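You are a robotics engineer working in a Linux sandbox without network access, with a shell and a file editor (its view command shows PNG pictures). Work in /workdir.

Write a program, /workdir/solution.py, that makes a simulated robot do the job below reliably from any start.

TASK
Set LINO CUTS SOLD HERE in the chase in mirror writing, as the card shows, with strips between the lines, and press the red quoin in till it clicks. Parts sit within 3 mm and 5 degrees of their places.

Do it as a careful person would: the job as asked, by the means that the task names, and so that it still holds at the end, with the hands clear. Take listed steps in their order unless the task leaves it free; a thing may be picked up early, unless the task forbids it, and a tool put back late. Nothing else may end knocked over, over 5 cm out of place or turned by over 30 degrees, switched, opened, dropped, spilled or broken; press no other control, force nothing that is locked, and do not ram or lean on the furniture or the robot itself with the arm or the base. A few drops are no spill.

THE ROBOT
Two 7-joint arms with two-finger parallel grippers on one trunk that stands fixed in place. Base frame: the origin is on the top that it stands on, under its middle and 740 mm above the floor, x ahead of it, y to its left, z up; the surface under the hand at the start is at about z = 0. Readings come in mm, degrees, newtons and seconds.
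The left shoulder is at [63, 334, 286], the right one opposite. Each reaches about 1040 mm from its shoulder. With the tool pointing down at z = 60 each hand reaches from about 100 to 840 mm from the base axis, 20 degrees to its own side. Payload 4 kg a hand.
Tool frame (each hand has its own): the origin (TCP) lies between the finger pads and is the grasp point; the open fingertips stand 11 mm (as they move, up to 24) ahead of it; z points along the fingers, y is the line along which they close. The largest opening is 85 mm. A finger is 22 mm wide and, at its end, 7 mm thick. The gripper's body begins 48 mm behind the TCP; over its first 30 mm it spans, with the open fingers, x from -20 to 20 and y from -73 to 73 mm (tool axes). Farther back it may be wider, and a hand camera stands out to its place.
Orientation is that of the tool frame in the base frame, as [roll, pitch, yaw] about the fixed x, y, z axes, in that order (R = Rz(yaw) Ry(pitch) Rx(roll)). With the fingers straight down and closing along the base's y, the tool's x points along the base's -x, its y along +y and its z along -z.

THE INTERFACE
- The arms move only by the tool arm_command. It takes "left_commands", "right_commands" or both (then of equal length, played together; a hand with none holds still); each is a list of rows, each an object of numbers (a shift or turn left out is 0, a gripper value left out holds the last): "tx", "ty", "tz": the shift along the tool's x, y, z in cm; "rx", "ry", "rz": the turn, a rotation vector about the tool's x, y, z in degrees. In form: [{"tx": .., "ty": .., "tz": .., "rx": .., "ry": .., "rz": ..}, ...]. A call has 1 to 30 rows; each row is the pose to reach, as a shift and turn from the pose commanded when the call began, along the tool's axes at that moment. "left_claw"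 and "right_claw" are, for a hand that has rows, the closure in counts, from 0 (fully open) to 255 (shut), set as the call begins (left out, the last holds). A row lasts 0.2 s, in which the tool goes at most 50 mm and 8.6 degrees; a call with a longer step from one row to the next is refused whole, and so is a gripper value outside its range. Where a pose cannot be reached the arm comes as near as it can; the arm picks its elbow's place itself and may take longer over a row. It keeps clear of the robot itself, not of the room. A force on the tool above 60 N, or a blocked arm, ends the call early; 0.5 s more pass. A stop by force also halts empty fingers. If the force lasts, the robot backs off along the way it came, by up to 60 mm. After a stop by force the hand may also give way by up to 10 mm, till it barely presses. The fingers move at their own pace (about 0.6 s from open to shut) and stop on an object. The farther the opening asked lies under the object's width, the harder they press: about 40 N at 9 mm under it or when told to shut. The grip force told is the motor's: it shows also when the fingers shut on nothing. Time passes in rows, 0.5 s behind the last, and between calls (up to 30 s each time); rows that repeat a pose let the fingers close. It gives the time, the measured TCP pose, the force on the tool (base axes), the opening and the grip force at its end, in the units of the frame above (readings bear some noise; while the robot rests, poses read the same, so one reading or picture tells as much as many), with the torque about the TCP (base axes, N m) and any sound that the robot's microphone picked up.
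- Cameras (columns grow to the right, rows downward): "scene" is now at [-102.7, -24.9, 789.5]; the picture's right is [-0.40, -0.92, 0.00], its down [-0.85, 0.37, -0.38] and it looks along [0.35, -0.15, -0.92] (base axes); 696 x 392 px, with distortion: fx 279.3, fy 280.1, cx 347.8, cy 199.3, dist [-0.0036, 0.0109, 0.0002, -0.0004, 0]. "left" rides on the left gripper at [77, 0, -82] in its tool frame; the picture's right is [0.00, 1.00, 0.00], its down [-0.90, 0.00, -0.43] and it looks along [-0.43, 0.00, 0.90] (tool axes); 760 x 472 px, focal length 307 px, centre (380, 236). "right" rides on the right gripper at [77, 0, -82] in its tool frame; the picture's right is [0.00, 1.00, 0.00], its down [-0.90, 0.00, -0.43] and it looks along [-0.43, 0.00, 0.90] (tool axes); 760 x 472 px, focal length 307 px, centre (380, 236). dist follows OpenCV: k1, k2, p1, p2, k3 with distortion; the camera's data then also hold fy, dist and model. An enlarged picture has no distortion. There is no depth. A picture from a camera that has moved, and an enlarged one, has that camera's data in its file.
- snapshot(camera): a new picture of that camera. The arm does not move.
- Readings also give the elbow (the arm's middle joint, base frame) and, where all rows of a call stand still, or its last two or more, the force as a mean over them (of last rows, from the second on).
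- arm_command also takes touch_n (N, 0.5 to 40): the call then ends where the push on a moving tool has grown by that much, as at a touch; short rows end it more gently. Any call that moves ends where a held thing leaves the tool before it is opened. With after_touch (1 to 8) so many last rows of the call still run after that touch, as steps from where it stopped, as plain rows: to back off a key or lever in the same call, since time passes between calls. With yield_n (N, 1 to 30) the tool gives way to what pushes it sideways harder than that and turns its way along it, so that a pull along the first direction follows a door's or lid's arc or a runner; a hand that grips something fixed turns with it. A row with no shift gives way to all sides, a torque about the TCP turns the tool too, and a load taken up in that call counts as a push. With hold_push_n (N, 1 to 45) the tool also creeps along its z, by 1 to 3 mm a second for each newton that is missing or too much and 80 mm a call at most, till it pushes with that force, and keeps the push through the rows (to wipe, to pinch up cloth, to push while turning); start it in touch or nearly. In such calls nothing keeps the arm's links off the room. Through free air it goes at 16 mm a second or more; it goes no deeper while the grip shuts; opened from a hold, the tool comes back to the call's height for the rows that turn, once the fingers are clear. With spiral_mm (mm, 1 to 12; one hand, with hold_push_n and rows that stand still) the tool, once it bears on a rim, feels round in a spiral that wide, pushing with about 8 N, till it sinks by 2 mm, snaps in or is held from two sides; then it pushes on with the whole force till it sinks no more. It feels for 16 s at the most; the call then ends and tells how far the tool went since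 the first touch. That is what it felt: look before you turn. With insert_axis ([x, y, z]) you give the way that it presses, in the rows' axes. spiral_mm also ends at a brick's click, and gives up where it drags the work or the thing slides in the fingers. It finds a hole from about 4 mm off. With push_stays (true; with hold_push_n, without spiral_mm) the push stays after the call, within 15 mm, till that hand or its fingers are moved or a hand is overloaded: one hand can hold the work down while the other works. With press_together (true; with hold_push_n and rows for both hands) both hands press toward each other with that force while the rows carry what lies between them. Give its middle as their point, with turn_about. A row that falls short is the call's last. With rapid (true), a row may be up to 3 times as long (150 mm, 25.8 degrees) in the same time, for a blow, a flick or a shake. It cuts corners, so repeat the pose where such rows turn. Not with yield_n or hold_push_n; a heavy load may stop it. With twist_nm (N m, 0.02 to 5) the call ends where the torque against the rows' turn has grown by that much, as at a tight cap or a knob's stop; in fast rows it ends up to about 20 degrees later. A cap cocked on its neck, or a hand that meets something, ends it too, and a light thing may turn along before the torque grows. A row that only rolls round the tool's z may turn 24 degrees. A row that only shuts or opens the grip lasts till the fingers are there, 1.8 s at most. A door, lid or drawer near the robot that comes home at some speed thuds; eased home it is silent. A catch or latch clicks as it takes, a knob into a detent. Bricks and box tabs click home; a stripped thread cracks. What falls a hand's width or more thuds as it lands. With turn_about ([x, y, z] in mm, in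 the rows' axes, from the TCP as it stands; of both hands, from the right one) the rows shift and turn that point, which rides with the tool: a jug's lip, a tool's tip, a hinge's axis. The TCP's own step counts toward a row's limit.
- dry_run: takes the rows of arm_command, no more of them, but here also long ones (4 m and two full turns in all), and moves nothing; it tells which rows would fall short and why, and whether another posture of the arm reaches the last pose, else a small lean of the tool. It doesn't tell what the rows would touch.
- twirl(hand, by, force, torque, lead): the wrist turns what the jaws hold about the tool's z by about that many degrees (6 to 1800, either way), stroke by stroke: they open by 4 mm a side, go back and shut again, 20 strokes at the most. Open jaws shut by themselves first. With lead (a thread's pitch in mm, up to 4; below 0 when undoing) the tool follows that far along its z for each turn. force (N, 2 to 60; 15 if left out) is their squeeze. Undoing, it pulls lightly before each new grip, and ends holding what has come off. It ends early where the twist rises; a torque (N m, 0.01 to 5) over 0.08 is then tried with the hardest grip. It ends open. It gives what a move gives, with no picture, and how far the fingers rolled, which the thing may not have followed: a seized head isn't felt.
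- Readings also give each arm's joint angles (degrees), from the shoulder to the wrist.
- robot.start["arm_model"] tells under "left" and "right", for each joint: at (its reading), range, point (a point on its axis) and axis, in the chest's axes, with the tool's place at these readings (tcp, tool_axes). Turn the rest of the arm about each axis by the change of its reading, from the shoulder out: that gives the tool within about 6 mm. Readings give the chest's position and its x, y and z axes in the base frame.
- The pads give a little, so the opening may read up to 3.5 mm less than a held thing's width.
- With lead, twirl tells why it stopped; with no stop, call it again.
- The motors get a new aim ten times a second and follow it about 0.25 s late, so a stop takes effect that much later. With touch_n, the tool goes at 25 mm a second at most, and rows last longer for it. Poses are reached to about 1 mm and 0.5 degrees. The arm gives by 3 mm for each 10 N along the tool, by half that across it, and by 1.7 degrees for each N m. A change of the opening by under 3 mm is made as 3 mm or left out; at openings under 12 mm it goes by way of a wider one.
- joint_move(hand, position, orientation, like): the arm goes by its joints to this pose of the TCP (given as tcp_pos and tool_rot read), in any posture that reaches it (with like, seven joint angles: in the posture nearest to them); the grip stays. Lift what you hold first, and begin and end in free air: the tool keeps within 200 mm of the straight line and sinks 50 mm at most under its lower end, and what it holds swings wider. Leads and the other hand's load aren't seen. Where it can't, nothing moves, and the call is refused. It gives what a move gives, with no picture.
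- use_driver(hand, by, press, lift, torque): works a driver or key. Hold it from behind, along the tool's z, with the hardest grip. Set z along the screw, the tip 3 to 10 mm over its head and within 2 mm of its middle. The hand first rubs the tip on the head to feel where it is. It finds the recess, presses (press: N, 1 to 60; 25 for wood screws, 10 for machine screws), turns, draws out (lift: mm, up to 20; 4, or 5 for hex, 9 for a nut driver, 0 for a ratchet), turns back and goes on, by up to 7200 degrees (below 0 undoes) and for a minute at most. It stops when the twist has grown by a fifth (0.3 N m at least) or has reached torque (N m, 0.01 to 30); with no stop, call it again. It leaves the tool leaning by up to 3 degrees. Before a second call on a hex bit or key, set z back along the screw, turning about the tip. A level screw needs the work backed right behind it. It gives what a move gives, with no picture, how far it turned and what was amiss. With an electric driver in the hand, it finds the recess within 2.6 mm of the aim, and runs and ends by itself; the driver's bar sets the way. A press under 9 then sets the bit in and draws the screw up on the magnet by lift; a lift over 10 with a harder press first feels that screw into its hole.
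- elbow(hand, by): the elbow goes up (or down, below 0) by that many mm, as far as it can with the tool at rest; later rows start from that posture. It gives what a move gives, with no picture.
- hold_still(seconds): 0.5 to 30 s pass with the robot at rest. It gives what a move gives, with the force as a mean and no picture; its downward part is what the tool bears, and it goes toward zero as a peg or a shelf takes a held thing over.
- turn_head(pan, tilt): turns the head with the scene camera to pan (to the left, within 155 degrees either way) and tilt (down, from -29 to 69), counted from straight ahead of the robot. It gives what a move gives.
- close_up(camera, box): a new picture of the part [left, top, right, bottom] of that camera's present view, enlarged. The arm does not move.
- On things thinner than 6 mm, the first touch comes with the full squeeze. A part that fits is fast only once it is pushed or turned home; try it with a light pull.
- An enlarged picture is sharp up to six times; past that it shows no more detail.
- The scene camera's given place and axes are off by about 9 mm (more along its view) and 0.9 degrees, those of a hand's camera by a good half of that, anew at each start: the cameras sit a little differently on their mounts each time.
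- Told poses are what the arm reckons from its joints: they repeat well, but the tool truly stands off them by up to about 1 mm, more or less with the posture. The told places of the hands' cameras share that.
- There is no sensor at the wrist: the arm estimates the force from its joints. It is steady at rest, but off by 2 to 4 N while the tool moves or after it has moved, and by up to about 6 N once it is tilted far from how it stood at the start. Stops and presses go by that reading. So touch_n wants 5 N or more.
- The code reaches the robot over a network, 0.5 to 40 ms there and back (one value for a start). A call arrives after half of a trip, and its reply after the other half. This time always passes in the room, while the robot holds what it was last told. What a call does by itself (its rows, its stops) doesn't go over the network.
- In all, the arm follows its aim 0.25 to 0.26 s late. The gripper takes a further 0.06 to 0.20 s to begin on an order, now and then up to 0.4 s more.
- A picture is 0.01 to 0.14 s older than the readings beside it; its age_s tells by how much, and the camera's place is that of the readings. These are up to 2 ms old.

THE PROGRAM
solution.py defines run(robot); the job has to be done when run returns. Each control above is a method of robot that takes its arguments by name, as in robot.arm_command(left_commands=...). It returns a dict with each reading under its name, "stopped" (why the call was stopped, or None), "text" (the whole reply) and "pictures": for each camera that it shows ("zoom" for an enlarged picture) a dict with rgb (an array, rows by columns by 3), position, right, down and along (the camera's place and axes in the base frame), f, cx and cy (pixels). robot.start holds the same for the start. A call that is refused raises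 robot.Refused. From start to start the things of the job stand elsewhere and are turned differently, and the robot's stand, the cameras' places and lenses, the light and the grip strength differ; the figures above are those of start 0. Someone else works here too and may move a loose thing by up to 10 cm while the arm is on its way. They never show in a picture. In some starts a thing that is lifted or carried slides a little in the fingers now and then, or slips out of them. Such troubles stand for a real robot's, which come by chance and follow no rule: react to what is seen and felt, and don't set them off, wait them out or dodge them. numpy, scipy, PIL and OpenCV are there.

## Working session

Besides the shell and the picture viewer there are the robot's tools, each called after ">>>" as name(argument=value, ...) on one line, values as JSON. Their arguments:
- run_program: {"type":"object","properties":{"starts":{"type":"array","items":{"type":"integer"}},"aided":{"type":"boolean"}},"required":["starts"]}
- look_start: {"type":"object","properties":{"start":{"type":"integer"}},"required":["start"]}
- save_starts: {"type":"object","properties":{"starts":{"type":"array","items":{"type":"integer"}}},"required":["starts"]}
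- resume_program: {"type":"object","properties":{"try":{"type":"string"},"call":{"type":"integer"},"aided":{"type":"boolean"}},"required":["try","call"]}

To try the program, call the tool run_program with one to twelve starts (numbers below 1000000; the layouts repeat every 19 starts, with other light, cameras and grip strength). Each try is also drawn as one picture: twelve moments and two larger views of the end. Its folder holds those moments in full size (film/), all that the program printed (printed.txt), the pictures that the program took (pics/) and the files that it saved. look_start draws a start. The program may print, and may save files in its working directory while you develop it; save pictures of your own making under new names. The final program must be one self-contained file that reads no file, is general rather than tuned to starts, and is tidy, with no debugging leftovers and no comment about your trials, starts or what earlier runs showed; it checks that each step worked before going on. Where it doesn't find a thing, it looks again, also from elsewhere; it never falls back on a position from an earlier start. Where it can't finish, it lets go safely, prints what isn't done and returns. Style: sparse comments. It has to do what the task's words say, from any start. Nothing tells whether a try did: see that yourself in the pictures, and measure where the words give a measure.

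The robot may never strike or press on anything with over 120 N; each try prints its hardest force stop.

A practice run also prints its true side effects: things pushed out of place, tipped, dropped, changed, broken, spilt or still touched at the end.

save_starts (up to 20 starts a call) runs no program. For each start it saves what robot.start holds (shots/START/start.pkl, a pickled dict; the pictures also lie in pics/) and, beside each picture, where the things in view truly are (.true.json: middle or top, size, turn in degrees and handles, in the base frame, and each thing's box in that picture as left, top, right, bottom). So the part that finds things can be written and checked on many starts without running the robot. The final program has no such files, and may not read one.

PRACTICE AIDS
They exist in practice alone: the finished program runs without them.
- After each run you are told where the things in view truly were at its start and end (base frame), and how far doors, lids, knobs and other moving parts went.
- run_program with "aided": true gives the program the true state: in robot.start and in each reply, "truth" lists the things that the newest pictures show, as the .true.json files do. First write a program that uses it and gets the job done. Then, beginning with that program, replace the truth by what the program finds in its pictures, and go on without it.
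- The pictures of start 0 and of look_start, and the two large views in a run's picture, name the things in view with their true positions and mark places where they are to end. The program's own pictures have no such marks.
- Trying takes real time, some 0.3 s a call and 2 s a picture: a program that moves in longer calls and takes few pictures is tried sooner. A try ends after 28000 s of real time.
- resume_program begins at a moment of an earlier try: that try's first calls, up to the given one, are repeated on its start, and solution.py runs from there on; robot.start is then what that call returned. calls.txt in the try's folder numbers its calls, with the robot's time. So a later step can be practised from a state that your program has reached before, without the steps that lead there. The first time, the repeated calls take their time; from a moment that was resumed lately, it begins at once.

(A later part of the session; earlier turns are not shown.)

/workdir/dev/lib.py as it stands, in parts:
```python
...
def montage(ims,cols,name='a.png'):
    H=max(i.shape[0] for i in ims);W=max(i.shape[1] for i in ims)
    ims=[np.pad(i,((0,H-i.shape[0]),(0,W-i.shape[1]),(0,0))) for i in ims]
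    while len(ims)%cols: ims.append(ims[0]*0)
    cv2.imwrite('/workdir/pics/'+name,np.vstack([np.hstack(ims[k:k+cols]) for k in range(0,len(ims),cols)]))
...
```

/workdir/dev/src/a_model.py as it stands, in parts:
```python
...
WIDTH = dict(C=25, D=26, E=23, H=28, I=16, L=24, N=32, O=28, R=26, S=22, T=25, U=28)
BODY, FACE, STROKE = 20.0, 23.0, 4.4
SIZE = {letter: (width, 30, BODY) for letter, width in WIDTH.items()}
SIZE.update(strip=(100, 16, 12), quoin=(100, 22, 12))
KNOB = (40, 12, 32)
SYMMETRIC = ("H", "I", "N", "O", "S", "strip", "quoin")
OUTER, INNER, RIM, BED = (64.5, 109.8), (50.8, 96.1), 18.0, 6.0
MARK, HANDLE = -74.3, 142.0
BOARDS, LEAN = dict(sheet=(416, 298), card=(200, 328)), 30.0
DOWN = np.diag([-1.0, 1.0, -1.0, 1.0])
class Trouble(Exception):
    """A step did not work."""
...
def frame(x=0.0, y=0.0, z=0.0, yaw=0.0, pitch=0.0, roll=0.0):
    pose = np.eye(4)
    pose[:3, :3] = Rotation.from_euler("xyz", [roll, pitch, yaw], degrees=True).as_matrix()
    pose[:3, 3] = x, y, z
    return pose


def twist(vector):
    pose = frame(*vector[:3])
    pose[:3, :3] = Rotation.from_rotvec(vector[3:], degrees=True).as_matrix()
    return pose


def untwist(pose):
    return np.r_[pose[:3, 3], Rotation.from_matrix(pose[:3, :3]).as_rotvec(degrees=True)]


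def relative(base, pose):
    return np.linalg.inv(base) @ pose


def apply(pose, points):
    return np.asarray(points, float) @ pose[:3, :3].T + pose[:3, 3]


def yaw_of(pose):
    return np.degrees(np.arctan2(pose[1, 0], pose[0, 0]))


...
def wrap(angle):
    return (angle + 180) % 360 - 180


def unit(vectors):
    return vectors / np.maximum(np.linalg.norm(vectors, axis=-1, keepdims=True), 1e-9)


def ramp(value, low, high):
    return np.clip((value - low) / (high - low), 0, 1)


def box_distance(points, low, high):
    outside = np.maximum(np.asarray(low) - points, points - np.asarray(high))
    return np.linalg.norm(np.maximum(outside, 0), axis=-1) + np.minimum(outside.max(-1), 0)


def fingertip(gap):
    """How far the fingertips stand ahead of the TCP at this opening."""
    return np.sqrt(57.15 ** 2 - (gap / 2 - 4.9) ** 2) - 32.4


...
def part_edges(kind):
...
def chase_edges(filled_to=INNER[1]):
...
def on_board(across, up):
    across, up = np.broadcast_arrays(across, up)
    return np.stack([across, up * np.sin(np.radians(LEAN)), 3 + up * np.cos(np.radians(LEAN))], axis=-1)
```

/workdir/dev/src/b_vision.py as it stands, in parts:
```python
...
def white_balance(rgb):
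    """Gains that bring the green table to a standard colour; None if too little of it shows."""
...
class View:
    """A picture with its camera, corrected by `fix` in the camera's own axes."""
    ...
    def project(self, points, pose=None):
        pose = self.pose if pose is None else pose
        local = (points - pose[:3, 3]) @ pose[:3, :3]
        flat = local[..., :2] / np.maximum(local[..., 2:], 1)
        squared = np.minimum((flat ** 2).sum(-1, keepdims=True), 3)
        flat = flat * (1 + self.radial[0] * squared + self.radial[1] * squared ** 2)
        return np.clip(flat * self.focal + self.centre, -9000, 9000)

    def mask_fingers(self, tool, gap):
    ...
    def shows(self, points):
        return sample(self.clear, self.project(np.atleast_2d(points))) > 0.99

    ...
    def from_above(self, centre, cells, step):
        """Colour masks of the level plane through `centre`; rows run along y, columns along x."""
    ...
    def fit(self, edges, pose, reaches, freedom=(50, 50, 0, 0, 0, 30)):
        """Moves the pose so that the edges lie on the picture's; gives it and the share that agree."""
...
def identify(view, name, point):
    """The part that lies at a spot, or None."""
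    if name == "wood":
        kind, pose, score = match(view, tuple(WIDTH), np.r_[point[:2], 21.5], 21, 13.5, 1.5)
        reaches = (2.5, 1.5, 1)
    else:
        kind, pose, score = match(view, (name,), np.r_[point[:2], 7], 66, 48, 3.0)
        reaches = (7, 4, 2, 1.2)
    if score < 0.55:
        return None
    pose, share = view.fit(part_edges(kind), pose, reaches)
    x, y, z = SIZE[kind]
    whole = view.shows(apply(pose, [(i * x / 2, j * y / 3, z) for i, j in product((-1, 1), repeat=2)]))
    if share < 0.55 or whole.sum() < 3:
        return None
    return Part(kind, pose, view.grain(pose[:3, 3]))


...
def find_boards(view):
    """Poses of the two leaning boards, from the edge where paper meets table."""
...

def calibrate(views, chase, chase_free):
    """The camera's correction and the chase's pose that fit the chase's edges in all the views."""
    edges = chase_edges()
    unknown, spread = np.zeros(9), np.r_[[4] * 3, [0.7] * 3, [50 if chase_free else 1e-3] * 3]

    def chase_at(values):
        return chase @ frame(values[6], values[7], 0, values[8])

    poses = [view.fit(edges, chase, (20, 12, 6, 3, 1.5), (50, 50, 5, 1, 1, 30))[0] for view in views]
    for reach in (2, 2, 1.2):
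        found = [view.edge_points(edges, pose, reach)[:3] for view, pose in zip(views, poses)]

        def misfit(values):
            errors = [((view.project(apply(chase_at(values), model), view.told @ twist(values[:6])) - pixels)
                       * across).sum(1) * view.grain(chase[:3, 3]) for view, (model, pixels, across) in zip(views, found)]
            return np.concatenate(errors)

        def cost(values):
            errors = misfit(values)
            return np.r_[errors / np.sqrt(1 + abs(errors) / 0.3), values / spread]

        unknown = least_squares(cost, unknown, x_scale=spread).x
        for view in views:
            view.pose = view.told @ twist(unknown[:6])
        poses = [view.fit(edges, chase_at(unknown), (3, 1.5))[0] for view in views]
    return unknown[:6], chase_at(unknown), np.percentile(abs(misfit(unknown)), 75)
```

View /workdir/pics/a.png

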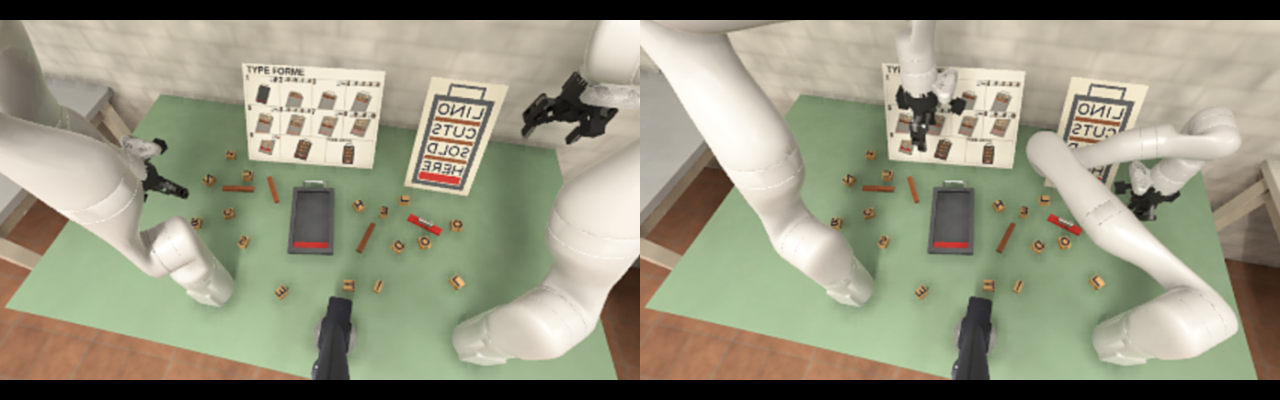

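```bash
cd /workdir && python3 - <<'E'
import re
p='dev/src/a_model.py'; s=open(p).read()
s=s.replace("quoin=(100, 22, 12))","quoin=(100, 22, 14))").replace("KNOB = (40, 12, 32)","KNOB = (44, 12, 29)")
s=s.replace("OUTER, INNER, RIM, BED = (64.5, 109.8), (50.8, 96.1), 18.0, 6.0","OUTER, INNER, RIM, BED = (64.4, 109.6), (50.7, 96.0), 18.0, 4.0")
s=s.replace("MARK, HANDLE = -74.3, 142.0","MARK, HANDLE = -74.2, 142.0")
open(p,'w').write(s)
p='dev/src/b_vision.py'; s=open(p).read()
s=s.replace('''    pose, share = view.fit(part_edges(kind), pose, reaches)
    x, y, z = SIZE[kind]
''','''    fits = [view.fit(part_edges(kind), pose @ frame(yaw=yaw), reaches) for yaw in (range(0, 180, 30) if kind == "O" else [0])]
    pose, share = max(fits, key=lambda fit: fit[1])
    x, y, z = SIZE[kind]
''')
s=s.replace('''def calibrate(views, chase, chase_free):
    """The camera's correction and the chase's pose that fit the chase's edges in all the views."""
    edges = chase_edges()
    unknown, spread = np.zeros(9), np.r_[[4] * 3, [0.7] * 3, [50 if chase_free else 1e-3] * 3]

    def chase_at(values):
        return chase @ frame(values[6], values[7], 0, values[8])

    poses = [view.fit(edges, chase, (20, 12, 6, 3, 1.5), (50, 50, 5, 1, 1, 30))[0] for view in views]
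''','''def table_map(view):
    """Where the table's bare top shows, and the points of that map."""
    masks = view.from_above(np.array([400.0, 0, 0]), (200, 240), 5.0)
    bare = cv2.morphologyEx((masks["table"] > 0.4).astype(np.uint8), cv2.MORPH_OPEN, np.ones((5, 5), np.uint8))
    count, labels, stats, _ = cv2.connectedComponentsWithStats(bare)
    large = [label for label in range(1, count) if stats[label, cv2.CC_STAT_AREA] > 800]
    return np.isin(labels, large).astype(np.uint8), masks["points"]


def table_outline(view):
    bare, points = table_map(view)
    return cv2.approxPolyDP(cv2.convexHull(points[bare > 0][:, :2].astype(np.float32)), 7, True)[:, 0]


def find_wall(view, boards):
    """The wall stands at the table's edge behind the boards; its frame's y points into it."""
    corners = table_outline(view)
    sides = np.roll(corners, -1, axis=0) - corners
    beyond = corners + sides / 2 + 25 * unit(sides)[:, ::-1] * [1, -1]
    lengths = np.linalg.norm(sides, axis=1) * view.shows(np.c_[beyond, np.zeros(len(beyond))])
    yaws = yaw_of(next(iter(boards.values()))) + np.arange(-35, 35, 0.5)
    off = wrap(4 * (np.degrees(np.arctan2(sides[:, 1], sides[:, 0])) - yaws[:, None])) / 4
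    turn = frame(yaw=yaws[(np.exp(-(off / 2.5) ** 2) @ lengths).argmax()])
    tops = [apply(pose, on_board(np.array([-0.5, 0.5]) * BOARDS[name][0], BOARDS[name][1]))[:, :2]
            for name, pose in boards.items()]
    return turn @ frame(y=(np.vstack([corners] + tops) @ turn[:2, 1]).max())


def calibrate(views, seen, known=None):
    """The camera's correction, the chase's pose and the misfit, from views and the chase as each shows it."""
    edges, chase = chase_edges(), seen[0] if known is None else known
    unknown, spread = np.zeros(9), np.r_[[4] * 3, [0.7] * 3, [50 if known is None else 1e-3] * 3]

    def chase_at(values):
        return chase @ frame(values[6], values[7], 0, values[8])

    poses = [view.fit(edges, pose, (4, 3, 1.5), (50, 50, 5, 1, 1, 30))[0] for view, pose in zip(views, seen)]
''')
open(p,'w').write(s)
E
cat > dev/src/c_room.py <<'E'


# ---------------------------------------------------------------- reach and room

SHOULDER = dict(left=np.array([60, 330, 285.8]), right=np.array([60, -330, 285.8]))
UPPER, FORE, WRIST = 420.8, 314.4, 309.5
CAMERA, GAZE = np.array([77.0, 0, -82]), np.array([-0.31, 0, 0.95])


def state_of(pose):
    """Place, yaw and lean of a tool pose: the numbers in which ways are planned."""
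    lean = unit(np.cross([0, 0, -1], pose[:3, 2])) * np.degrees(np.arccos(np.clip(-pose[2, 2], -1, 1)))
    return np.r_[pose[:3, 3], yaw_of(twist(np.r_[0, 0, 0, -lean]) @ pose @ DOWN), lean[:2]]


def poses_of(states):
    poses = np.tile(np.eye(4), (len(states), 1, 1))
    lean = Rotation.from_rotvec(states[:, [4, 5, 3]] * [1, 1, 0], degrees=True)
    poses[:, :3, :3] = (lean * Rotation.from_rotvec(states[:, 3:4] * [0, 0, 1], degrees=True)).as_matrix()
    poses[:, :3, 3] = states[:, :3]
    return poses @ DOWN


def between(start, end, step, turn=7.5):
    """Tool poses from one state to another, gentle at both ends."""
    change = end - start
    count = max(np.linalg.norm(change[:3]) / step, (abs(change[3]) + np.linalg.norm(change[4:])) / turn)
    ticks = np.arange(int(np.ceil(count + 1)))
    shares = np.cumsum(np.minimum(1, np.minimum(ticks + 1, ticks[::-1] + 1) / 2))
    return poses_of(start + change * (shares / shares[-1])[:, None])


def posture(side, poses):
    """With the elbow up: the elbow's places, the arm's bearings, the last joint, and how far each limit is."""
    reach = poses[:, :3, 3] - WRIST * poses[:, :3, 2] - SHOULDER[side]
    length = np.linalg.norm(reach, axis=1)
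    bearing = np.arctan2(reach[:, 1], reach[:, 0])
    lift = np.arccos(reach[:, 2] / length) - np.arccos(
        np.clip((UPPER ** 2 + length ** 2 - FORE ** 2) / (2 * UPPER * length), -1, 1))
    bend = np.arccos(np.clip((length ** 2 - UPPER ** 2 - FORE ** 2) / (2 * UPPER * FORE), -1, 1))
    elbow = SHOULDER[side] + UPPER * Rotation.from_euler("ZY", np.c_[bearing, lift]).apply([0, 0, 1])
    forearm = Rotation.from_euler("ZY", np.c_[bearing, lift + bend]).as_matrix()
    wrist = forearm.transpose(0, 2, 1) @ poses[:, :3, :3] * [-1, -1, 1]
    roll, pitch, last, bearing = np.degrees([np.arctan2(wrist[:, 1, 2], wrist[:, 0, 2]), np.arccos(wrist[:, 2, 2].clip(-1, 1)),
                                             np.arctan2(wrist[:, 2, 1], -wrist[:, 2, 0]), bearing])
    angles = np.c_[pitch - 10, 110 - pitch, 110 - abs(roll), 165 - abs(last), 150 - abs(bearing)]
    return elbow, bearing, last, np.c_[length - 256, 724 - length, 3 * angles]


def hand_shape(gap):
    """The hand as balls in the tool's frame: rows of x, y, z and radius."""
    half, tip = gap / 2, fingertip(gap)
    finger = [(x, half + y, tip - z, 0) for x in (-11, 0, 11) for y, z in ((0, 0), (7, 0), (14, 13), (14, 25))]
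    one_side = np.array(finger + [(0, half + 12, tip - 42, 17), (0, 30 + half / 2, -48, 24), (85, 42, -95, 24)])
    middle = [(85, 0, -95, 24), (50, 0, -125, 35), (0, 0, -68, 32)] + [(0, 0, -z, 47) for z in range(115, 320, 48)]
    return np.vstack([one_side, one_side * [1, -1, 1, 1], middle])


def arm_shape(side, poses, elbows, hand):
    """Middles and radii of the balls that make up the arm at each pose."""
    wrists = poses[:, :3, 3] - WRIST * poses[:, :3, 2]
    links = [elbows + share * (end - elbows) for end, shares in ((wrists, (0, 0.25, 0.5, 0.75)), (SHOULDER[side], (0.2, 0.4, 0.6)))
             for share in shares]
    middles = hand[:, :3] @ poses[:, :3, :3].transpose(0, 2, 1) + poses[:, None, :3, 3]
    return np.concatenate([middles, np.stack(links, axis=1)], axis=1), np.r_[hand[:, 3], [58] * len(links)]


def box(pose, low, high, margin):
    return np.linalg.inv(pose), low, high, margin


def part_boxes(part):
    x, y, z = SIZE[part.kind]
    shapes = [(x, y, FACE if part.kind in WIDTH else z)] + [KNOB] * (part.kind == "quoin")
    return [box(part.pose, (-x / 2, -y / 2, 0), (x / 2, y / 2, z), 2.5) for x, y, z in shapes]


class Room:
    """What is known of the things on and around the table."""

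    def __init__(self):
        self.chase = self.wall = self.outline = None
        self.boards, self.loose, self.doubt = {}, [], 35.0

    def boxes(self, beside=None):
        """Obstacles, leaving out the part or the chase that the hand is to work at."""
        found = [box(frame(), (-120, -40, 0), (50, 40, 900), 15)]
        found += [box(frame(*place[:2]), (-42, -42, 0), (42, 42, 330), 18) for place in SHOULDER.values()]
        found += [box(self.wall, (-3000, 0, -1000), (3000, 1000, 3000), self.doubt + 10)]
        for name, pose in self.boards.items():
            width, height = BOARDS[name]
            found += [box(pose @ frame(roll=-LEAN), (-width / 2, 0, 0), (width / 2, 130, height + 5), self.doubt)]
        if beside is not self.chase:
            found += [box(self.chase, (-OUTER[0], -OUTER[1], 0), (*OUTER, RIM), 2.5),
                      box(self.chase, (-INNER[0], -INNER[1], 0), (*INNER, BED + FACE), 2.5),
                      box(self.chase, (-38, 0, 0), (38, HANDLE, RIM), 2.5)]
        return found + [shape for part in self.loose if part is not beside for shape in part_boxes(part)]


def clearances(side, poses, hand, obstacles):
    """For each pose, how far it keeps from each limit of the arm and each obstacle; below 0 is too near."""
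    poses = np.asarray(poses)
    elbows, _, _, limits = posture(side, poses)
    middles, radii = arm_shape(side, poses, elbows, hand)
    gaps = [(box_distance(apply(inverse, middles), low, high) - radii).min(1) - margin
            for inverse, low, high, margin in obstacles]
    return np.c_[limits, np.array(gaps).T, (middles[..., 2] - 1.2 * radii).min(1) - 1]
E
cat > dev/src/d_arm.py <<'E'


# ---------------------------------------------------------------- arms

class Camera:
    def __init__(self, robot, name, arm=None):
        self.robot, self.name, self.arm = robot, name, arm
        self.fix, self.gains = np.zeros(6), None

    def view(self, picture):
        view = View(picture, self.fix, 1 if self.gains is None else self.gains)
        if self.arm:
            view.mask_fingers(self.arm.tool, self.arm.gap)
        return view

    def look(self):
        picture = self.robot.snapshot(camera=self.name)["pictures"][self.name]
        gains = white_balance(picture["rgb"])
        self.gains = self.gains if gains is None else gains
        return self.view(picture)

    def enlarge(self, view, point, zoom):
        """A close-up of the part of a view that lies around a point."""
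        size = np.array(view.rgb.shape[1::-1])
        half = size / np.clip(zoom, 1, 6) / 2
        middle = np.clip(view.project(point), half, size - half)
        corners = [int(round(value)) for value in np.r_[middle - half, middle + half]]
        return self.view(self.robot.close_up(camera=self.name, box=corners)["pictures"]["zoom"])


class Arm:
    def __init__(self, robot, side, room):
        self.robot, self.side, self.room = robot, side, room
        self.camera = Camera(robot, side, self)
        self.other = self.held = None
        self.parked = False
        self.read(robot.start)
        self.aim, self.opening = self.tool, 85.0

    def read(self, reply):
        def reading(name):
            return np.array(reply[f"{self.side}_{name}"], float)

        self.tool = frame(*reading("tcp_pos"), *reading("tool_rot")[::-1])
        self.gap, self.force, self.elbow = float(reading("finger_gap")), reading("contact_force"), reading("elbow")
        self.last_joint = reading("joint angles")[6] * (1 if self.side == "left" else -1)

    def rows(self, poses):
        return [dict(zip(("tx", "ty", "tz", "rx", "ry", "rz"), (untwist(relative(self.aim, pose)) / [10, 10, 10, 1, 1, 1]).tolist()))
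                for pose in poses]

    def follow(self, poses, opening=None, **options):
        """Moves through the poses, a row each; the reply, whose 'stopped' tells of a touch."""
        if opening is not None:
            self.opening = opening
            options[f"{self.side}_claw"] = int(round(np.interp(opening, (0, 11.2, 22, 32, 52, 85.2), (255, 220, 190, 160, 100, 0))))
        self.parked = False
        for batch in np.array_split(np.array(poses), (len(poses) + 20) // 21):
            reply = self.robot.arm_command(**{f"{self.side}_commands": self.rows(batch)}, **options)
            self.read(reply)
            lag = untwist(relative(batch[-1], self.tool))
            if reply["stopped"] or "hold_push_n" in options or np.linalg.norm(lag[:3]) > 6 or np.linalg.norm(lag[3:]) > 3:
                self.aim = self.tool
                return dict(reply, stopped=reply["stopped"] or "hold_push_n" not in options and "fell short")
            # The commanded pose is never told, so it is tracked and drawn toward the readings in free air.
            self.aim = batch[-1] @ twist(lag * (0 if "touch_n" in options else 0.25))
        return reply

    def line(self, goals, step, start=None):
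        """Poses along straight lines through the goals."""
        poses, state = [], state_of(self.aim if start is None else start)
        for goal in goals:
            end = state_of(goal)
            end[3] = state[3] + wrap(end[3] - state[3])
            poses, state = poses + list(between(state, end, step, min(7.5, step))), end
        return poses

    def grip(self, opening):
        self.follow([self.aim] * 3, opening)

    def rise(self, height=55.0, opening=None):
        """Lifts the hand straight up until the fingers and what they hold are this high."""
        lowest = apply(self.aim, self.shape()[self.shape()[:, 3] == 0, :3])[:, 2].min()
        if lowest < height - 1:
            self.follow(self.line([frame(z=height - lowest) @ self.aim], 12), opening)

    def shape(self, opening=None, held=None):
        hand, held = hand_shape(self.gap if opening is None else opening), held or self.held
        if held:
            corners = np.array(list(product((-0.5, 0, 0.5), (-0.5, 0.5), (0, 1)))) * SIZE[held.kind]
            hand = np.vstack([hand, np.c_[apply(held.pose, corners), np.zeros(len(corners))]])
        return hand

    def obstacles(self, beside=None):
        other = self.other
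        if not other.parked:
            return self.room.boxes(beside)
        middles, radii = arm_shape(other.side, other.tool[None], other.elbow[None], other.shape())
        return self.room.boxes(beside) + [box(frame(*middle), 0, 0, radius + 25)
                                          for middle, radius in zip(middles[0], radii) if radius > 30]

    def room_at(self, poses, hand=None, beside=None):
        """For each pose, the least distance from the arm's limits and the least from any obstacle."""
        gaps = clearances(self.side, poses, self.shape() if hand is None else hand, self.obstacles(beside))
        return gaps[:, :7].min(1), gaps[:, 7:].min(1)

    def route(self, goal, opening=None):
        """Poses on a free way to the goal, straight if it can be and else by random stops; None if there is none."""
        start, end = state_of(self.aim), state_of(goal)
        _, bearings, lasts, _ = posture(self.side, np.array([self.aim, goal]))
        turn = bearings[1] - bearings[0] - lasts[1] + self.last_joint + wrap(lasts[0] - self.last_joint)
        end[3] = start[3] + turn + wrap(end[3] - start[3] - turn)
        hand, obstacles = self.shape(max(self.gap, opening or 0)), self.obstacles()
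        allowed = np.minimum(clearances(self.side, [self.aim, goal], hand, obstacles).min(0), 0) - 1
        random = np.random.default_rng(0)
        for spread in np.r_[0, np.linspace(0.2, 2, 250)]:
            offsets = spread * random.normal(size=(2, 6)) * [90, 90, 120, 35, 10, 10]
            offsets[:, 2] = abs(offsets[:, 2])
            stops = start + np.sort(random.random((2, 1)), axis=0) * (end - start) + offsets
            stops = [start, *stops, end] if spread else [start, end]
            if (clearances(self.side, poses_of(np.array(stops)), hand, obstacles) >= allowed).all():
                poses = np.vstack([between(a, b, 35) for a, b in zip(stops, stops[1:])])
                if (clearances(self.side, poses, hand, obstacles) >= allowed).all():
                    return poses
        return None

    def travel(self, goal, opening=None):
        poses = self.route(goal, opening)
        if poses is None:
            raise Trouble(f"the {self.side} hand finds no free way")
        stopped = self.follow([*poses, goal], opening)["stopped"]
        if stopped:
            raise Trouble(f"the {self.side} hand was stopped on its way: {stopped}")

    def travel_to_best(self, goals, costs, opening=None):
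        """Goes to the cheapest of the goals that it can get to; whether there was one."""
        reach, room = self.room_at(goals, self.shape(opening))
        costs = np.asarray(costs) + 30 * ramp(-reach, -40, 0) + 30 * ramp(-room, -20, 0)
        for index in [index for index in np.argsort(costs) if min(reach[index], room[index]) > 0][:5]:
            try:
                self.travel(goals[index], opening)
                return True
            except Trouble:
                self.rise()
        return False

    def face(self, point, distance, yaw=None):
        """Brings the hand's camera to look down at a point."""
        goals, costs = [], []
        yaw = state_of(self.aim)[3] if yaw is None else yaw
        for turn, pitch, more in product(range(-180, 180, 15), (15, 0, -15, -30, 30), (0, 60, 140)):
            pose = frame(yaw=yaw + turn, pitch=pitch) @ DOWN
            pose[:3, 3] = point - apply(pose, CAMERA + GAZE * (distance + more))
            if pose[2, 3] > 80:
                goals.append(pose)
                costs.append(0.6 * abs(turn) + abs(pitch - 10) + more / 3)
        return self.travel_to_best(goals, costs, 85)

    def park(self):
        """Raises the hand and swings it out of the way of the other arm and of the scene camera."""
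        if self.parked:
            return
        self.rise()
        outward = 1 if self.side == "left" else -1
        goals, costs = [], []
        for bearing, turn, height in product(range(75, -40, -5), (0, -90, 90), (400, 470)):
            swing = frame(*SHOULDER[self.side][:2], height, outward * bearing)
            goals.append(swing @ frame(x=290, yaw=180 + turn) @ DOWN)
            costs.append(-3 * bearing + abs(turn) / 10 + height / 10)
        if not self.travel_to_best(goals, costs):
            raise Trouble(f"the {self.side} arm cannot get out of the way")
        self.parked = True
E
cat > dev/t4.py <<'E'
exec(open('/workdir/dev/lib.py').read())
ims=[]
for s in range(19):
    d=start(s); t=time.time()
    p=d['pictures']['scene']; v=View(p,np.zeros(6),white_balance(p['rgb']))
    B=find_boards(v); W=find_wall(v,B); O=table_outline(v)
    im=p['rgb'][:,:,::-1].copy()
    cv2.polylines(im,[v.project(np.c_[O,0*O[:,0]]).round().astype(int)],True,(255,0,0),1)
    cv2.polylines(im,[v.project(apply(W,[(x,0,0) for x in range(-900,901,50)])).round().astype(int)],False,(0,0,255),1)
    ims.append(cv2.resize(im,None,fx=.56,fy=.56,interpolation=cv2.INTER_AREA))
    out=[]
    for h in('left','right'):
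        T=frame(*d[h+'_tcp_pos'],*d[h+'_tool_rot'][::-1]); e,b,l,lim=posture(h,T[None]); out+=[l[0].round(),d[h+'_joint angles'][6]*(1 if h=='left' else -1),(e[0]-d[h+'_elbow']).round()]
    print(s,'wall yaw',round(yaw_of(W),1),'sheet',round(yaw_of(B['sheet']),1),'dist from L shoulder',relative(W,frame(60,330))[1,3].round(),'sheet foot',relative(W,B['sheet'])[1,3].round(), 'card',None if 'card' not in B else untwist(relative(B['sheet'],B['card']))[[0,1,5]],*out)
montage(ims,4)
E
python3 dev/t4.py
```

```text
0 wall yaw -90.0 sheet -81.0 dist from L shoulder -730.0 sheet foot -264.0 card [438.94 -79.65  -9.5 ] 133.0 126.5 [-33. -26.   3.] 151.0 138.8 [-32. -48.   6.]
1 wall yaw -89.5 sheet -94.5 dist from L shoulder -700.0 sheet foot -245.0 card [449.71  21.35   7.  ] 160.0 152.6 [-18. -43.   3.] -169.0 -143.0 [-58. 134.  37.]
2 wall yaw 0.0 sheet 1.0 dist from L shoulder -125.0 sheet foot -241.0 card None 155.0 144.6 [-31. -56.   6.] -167.0 -140.8 [-63. 135.  40.]
3 wall yaw -90.0 sheet -90.5 dist from L shoulder -660.0 sheet foot -252.0 card [279.94   8.44   0.5 ] 144.0 141.4 [-14. -17.   2.] 153.0 138.9 [-35. -60.   9.]
4 wall yaw -91.5 sheet -94.5 dist from L shoulder -717.0 sheet foot -242.0 card [347.29  -2.76   5.  ] 141.0 142.1 [-1. -0.  0.] 149.0 138.0 [-29. -44.   5.]
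5 wall yaw -90.5 sheet -90.0 dist from L shoulder -717.0 sheet foot -231.0 card [270. -26.  -3.] 131.0 128.6 [-16. -14.   1.] 147.0 138.7 [-22. -31.   2.]
6 wall yaw -90.0 sheet -83.0 dist from L shoulder -705.0 sheet foot -231.0 card [409.24 -80.47  -7.5 ] 145.0 137.5 [-29. -37.   3.] 172.0 147.3 [ -37. -117.   24.]
7 wall yaw -90.5 sheet -89.0 dist from L shoulder -695.0 sheet foot -227.0 card [279.33 -40.88  -4.5 ] 162.0 141.8 [ -46. -100.   23.] -159.0 -147.8 [-30.  61.   7.]
8 wall yaw -91.5 sheet -99.0 dist from L shoulder -708.0 sheet foot -260.0 card [427.21  51.46   4.5 ] 129.0 127.5 [-12.  -9.  -0.] 144.0 135.6 [-22. -28.   2.]
9 wall yaw -0.5 sheet -1.0 dist from L shoulder -119.0 sheet foot -258.0 card None 156.0 146.2 [-28. -51.   5.] -165.0 -143.2 [-49. 114.  28.]
10 wall yaw -90.5 sheet -88.0 dist from L shoulder -691.0 sheet foot -273.0 card [343.93  -8.01  -0.5 ] 149.0 138.4 [-35. -51.   7.] -174.0 -137.2 [-75. 187.  69.]
11 wall yaw -90.5 sheet -95.5 dist from L shoulder -716.0 sheet foot -254.0 card [390.31  15.48   3.  ] 141.0 142.5 [0. 0. 0.] 157.0 146.9 [-21. -42.   3.]
12 wall yaw -1.5 sheet -3.0 dist from L shoulder -128.0 sheet foot -259.0 card [375.69  15.68   2.  ] 152.0 143.0 [-30. -47.   5.] -169.0 -142.9 [-55. 131.  35.]
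13 wall yaw -45.5 sheet -36.5 dist from L shoulder -344.0 sheet foot -243.0 card [426.26 -85.15 -10.5 ] 145.0 142.0 [-13. -19.   1.] 163.0 138.0 [ -58. -116.   25.]
14 wall yaw -89.5 sheet -91.5 dist from L shoulder -612.0 sheet foot -216.0 card [302.63 -20.08  -1.  ] 157.0 148.5 [-25. -49.   4.] -167.0 -140.1 [-59. 135.  40.]
15 wall yaw -90.0 sheet -90.0 dist from L shoulder -720.0 sheet foot -270.0 card [370.   -4.   -3.5] 144.0 142.2 [ -9. -11.   1.] 157.0 146.2 [-24. -47.   4.]
16 wall yaw -89.5 sheet -89.5 dist from L shoulder -698.0 sheet foot -236.0 card [321.76 -28.81  -1.5 ] 149.0 137.9 [-36. -51.   6.] -176.0 -139.4 [-71. 189.  66.]
17 wall yaw -1.5 sheet -0.5 dist from L shoulder -139.0 sheet foot -242.0 card None 157.0 141.2 [-40. -74.  11.] -167.0 -139.4 [-60. 137.  40.]
18 wall yaw -44.5 sheet -47.0 dist from L shoulder -326.0 sheet foot -217.0 card [313.88 -32.91   2.  ] 129.0 131.0 [ 1.  2. -0.] 152.0 146.9 [-11. -20.   1.]
```

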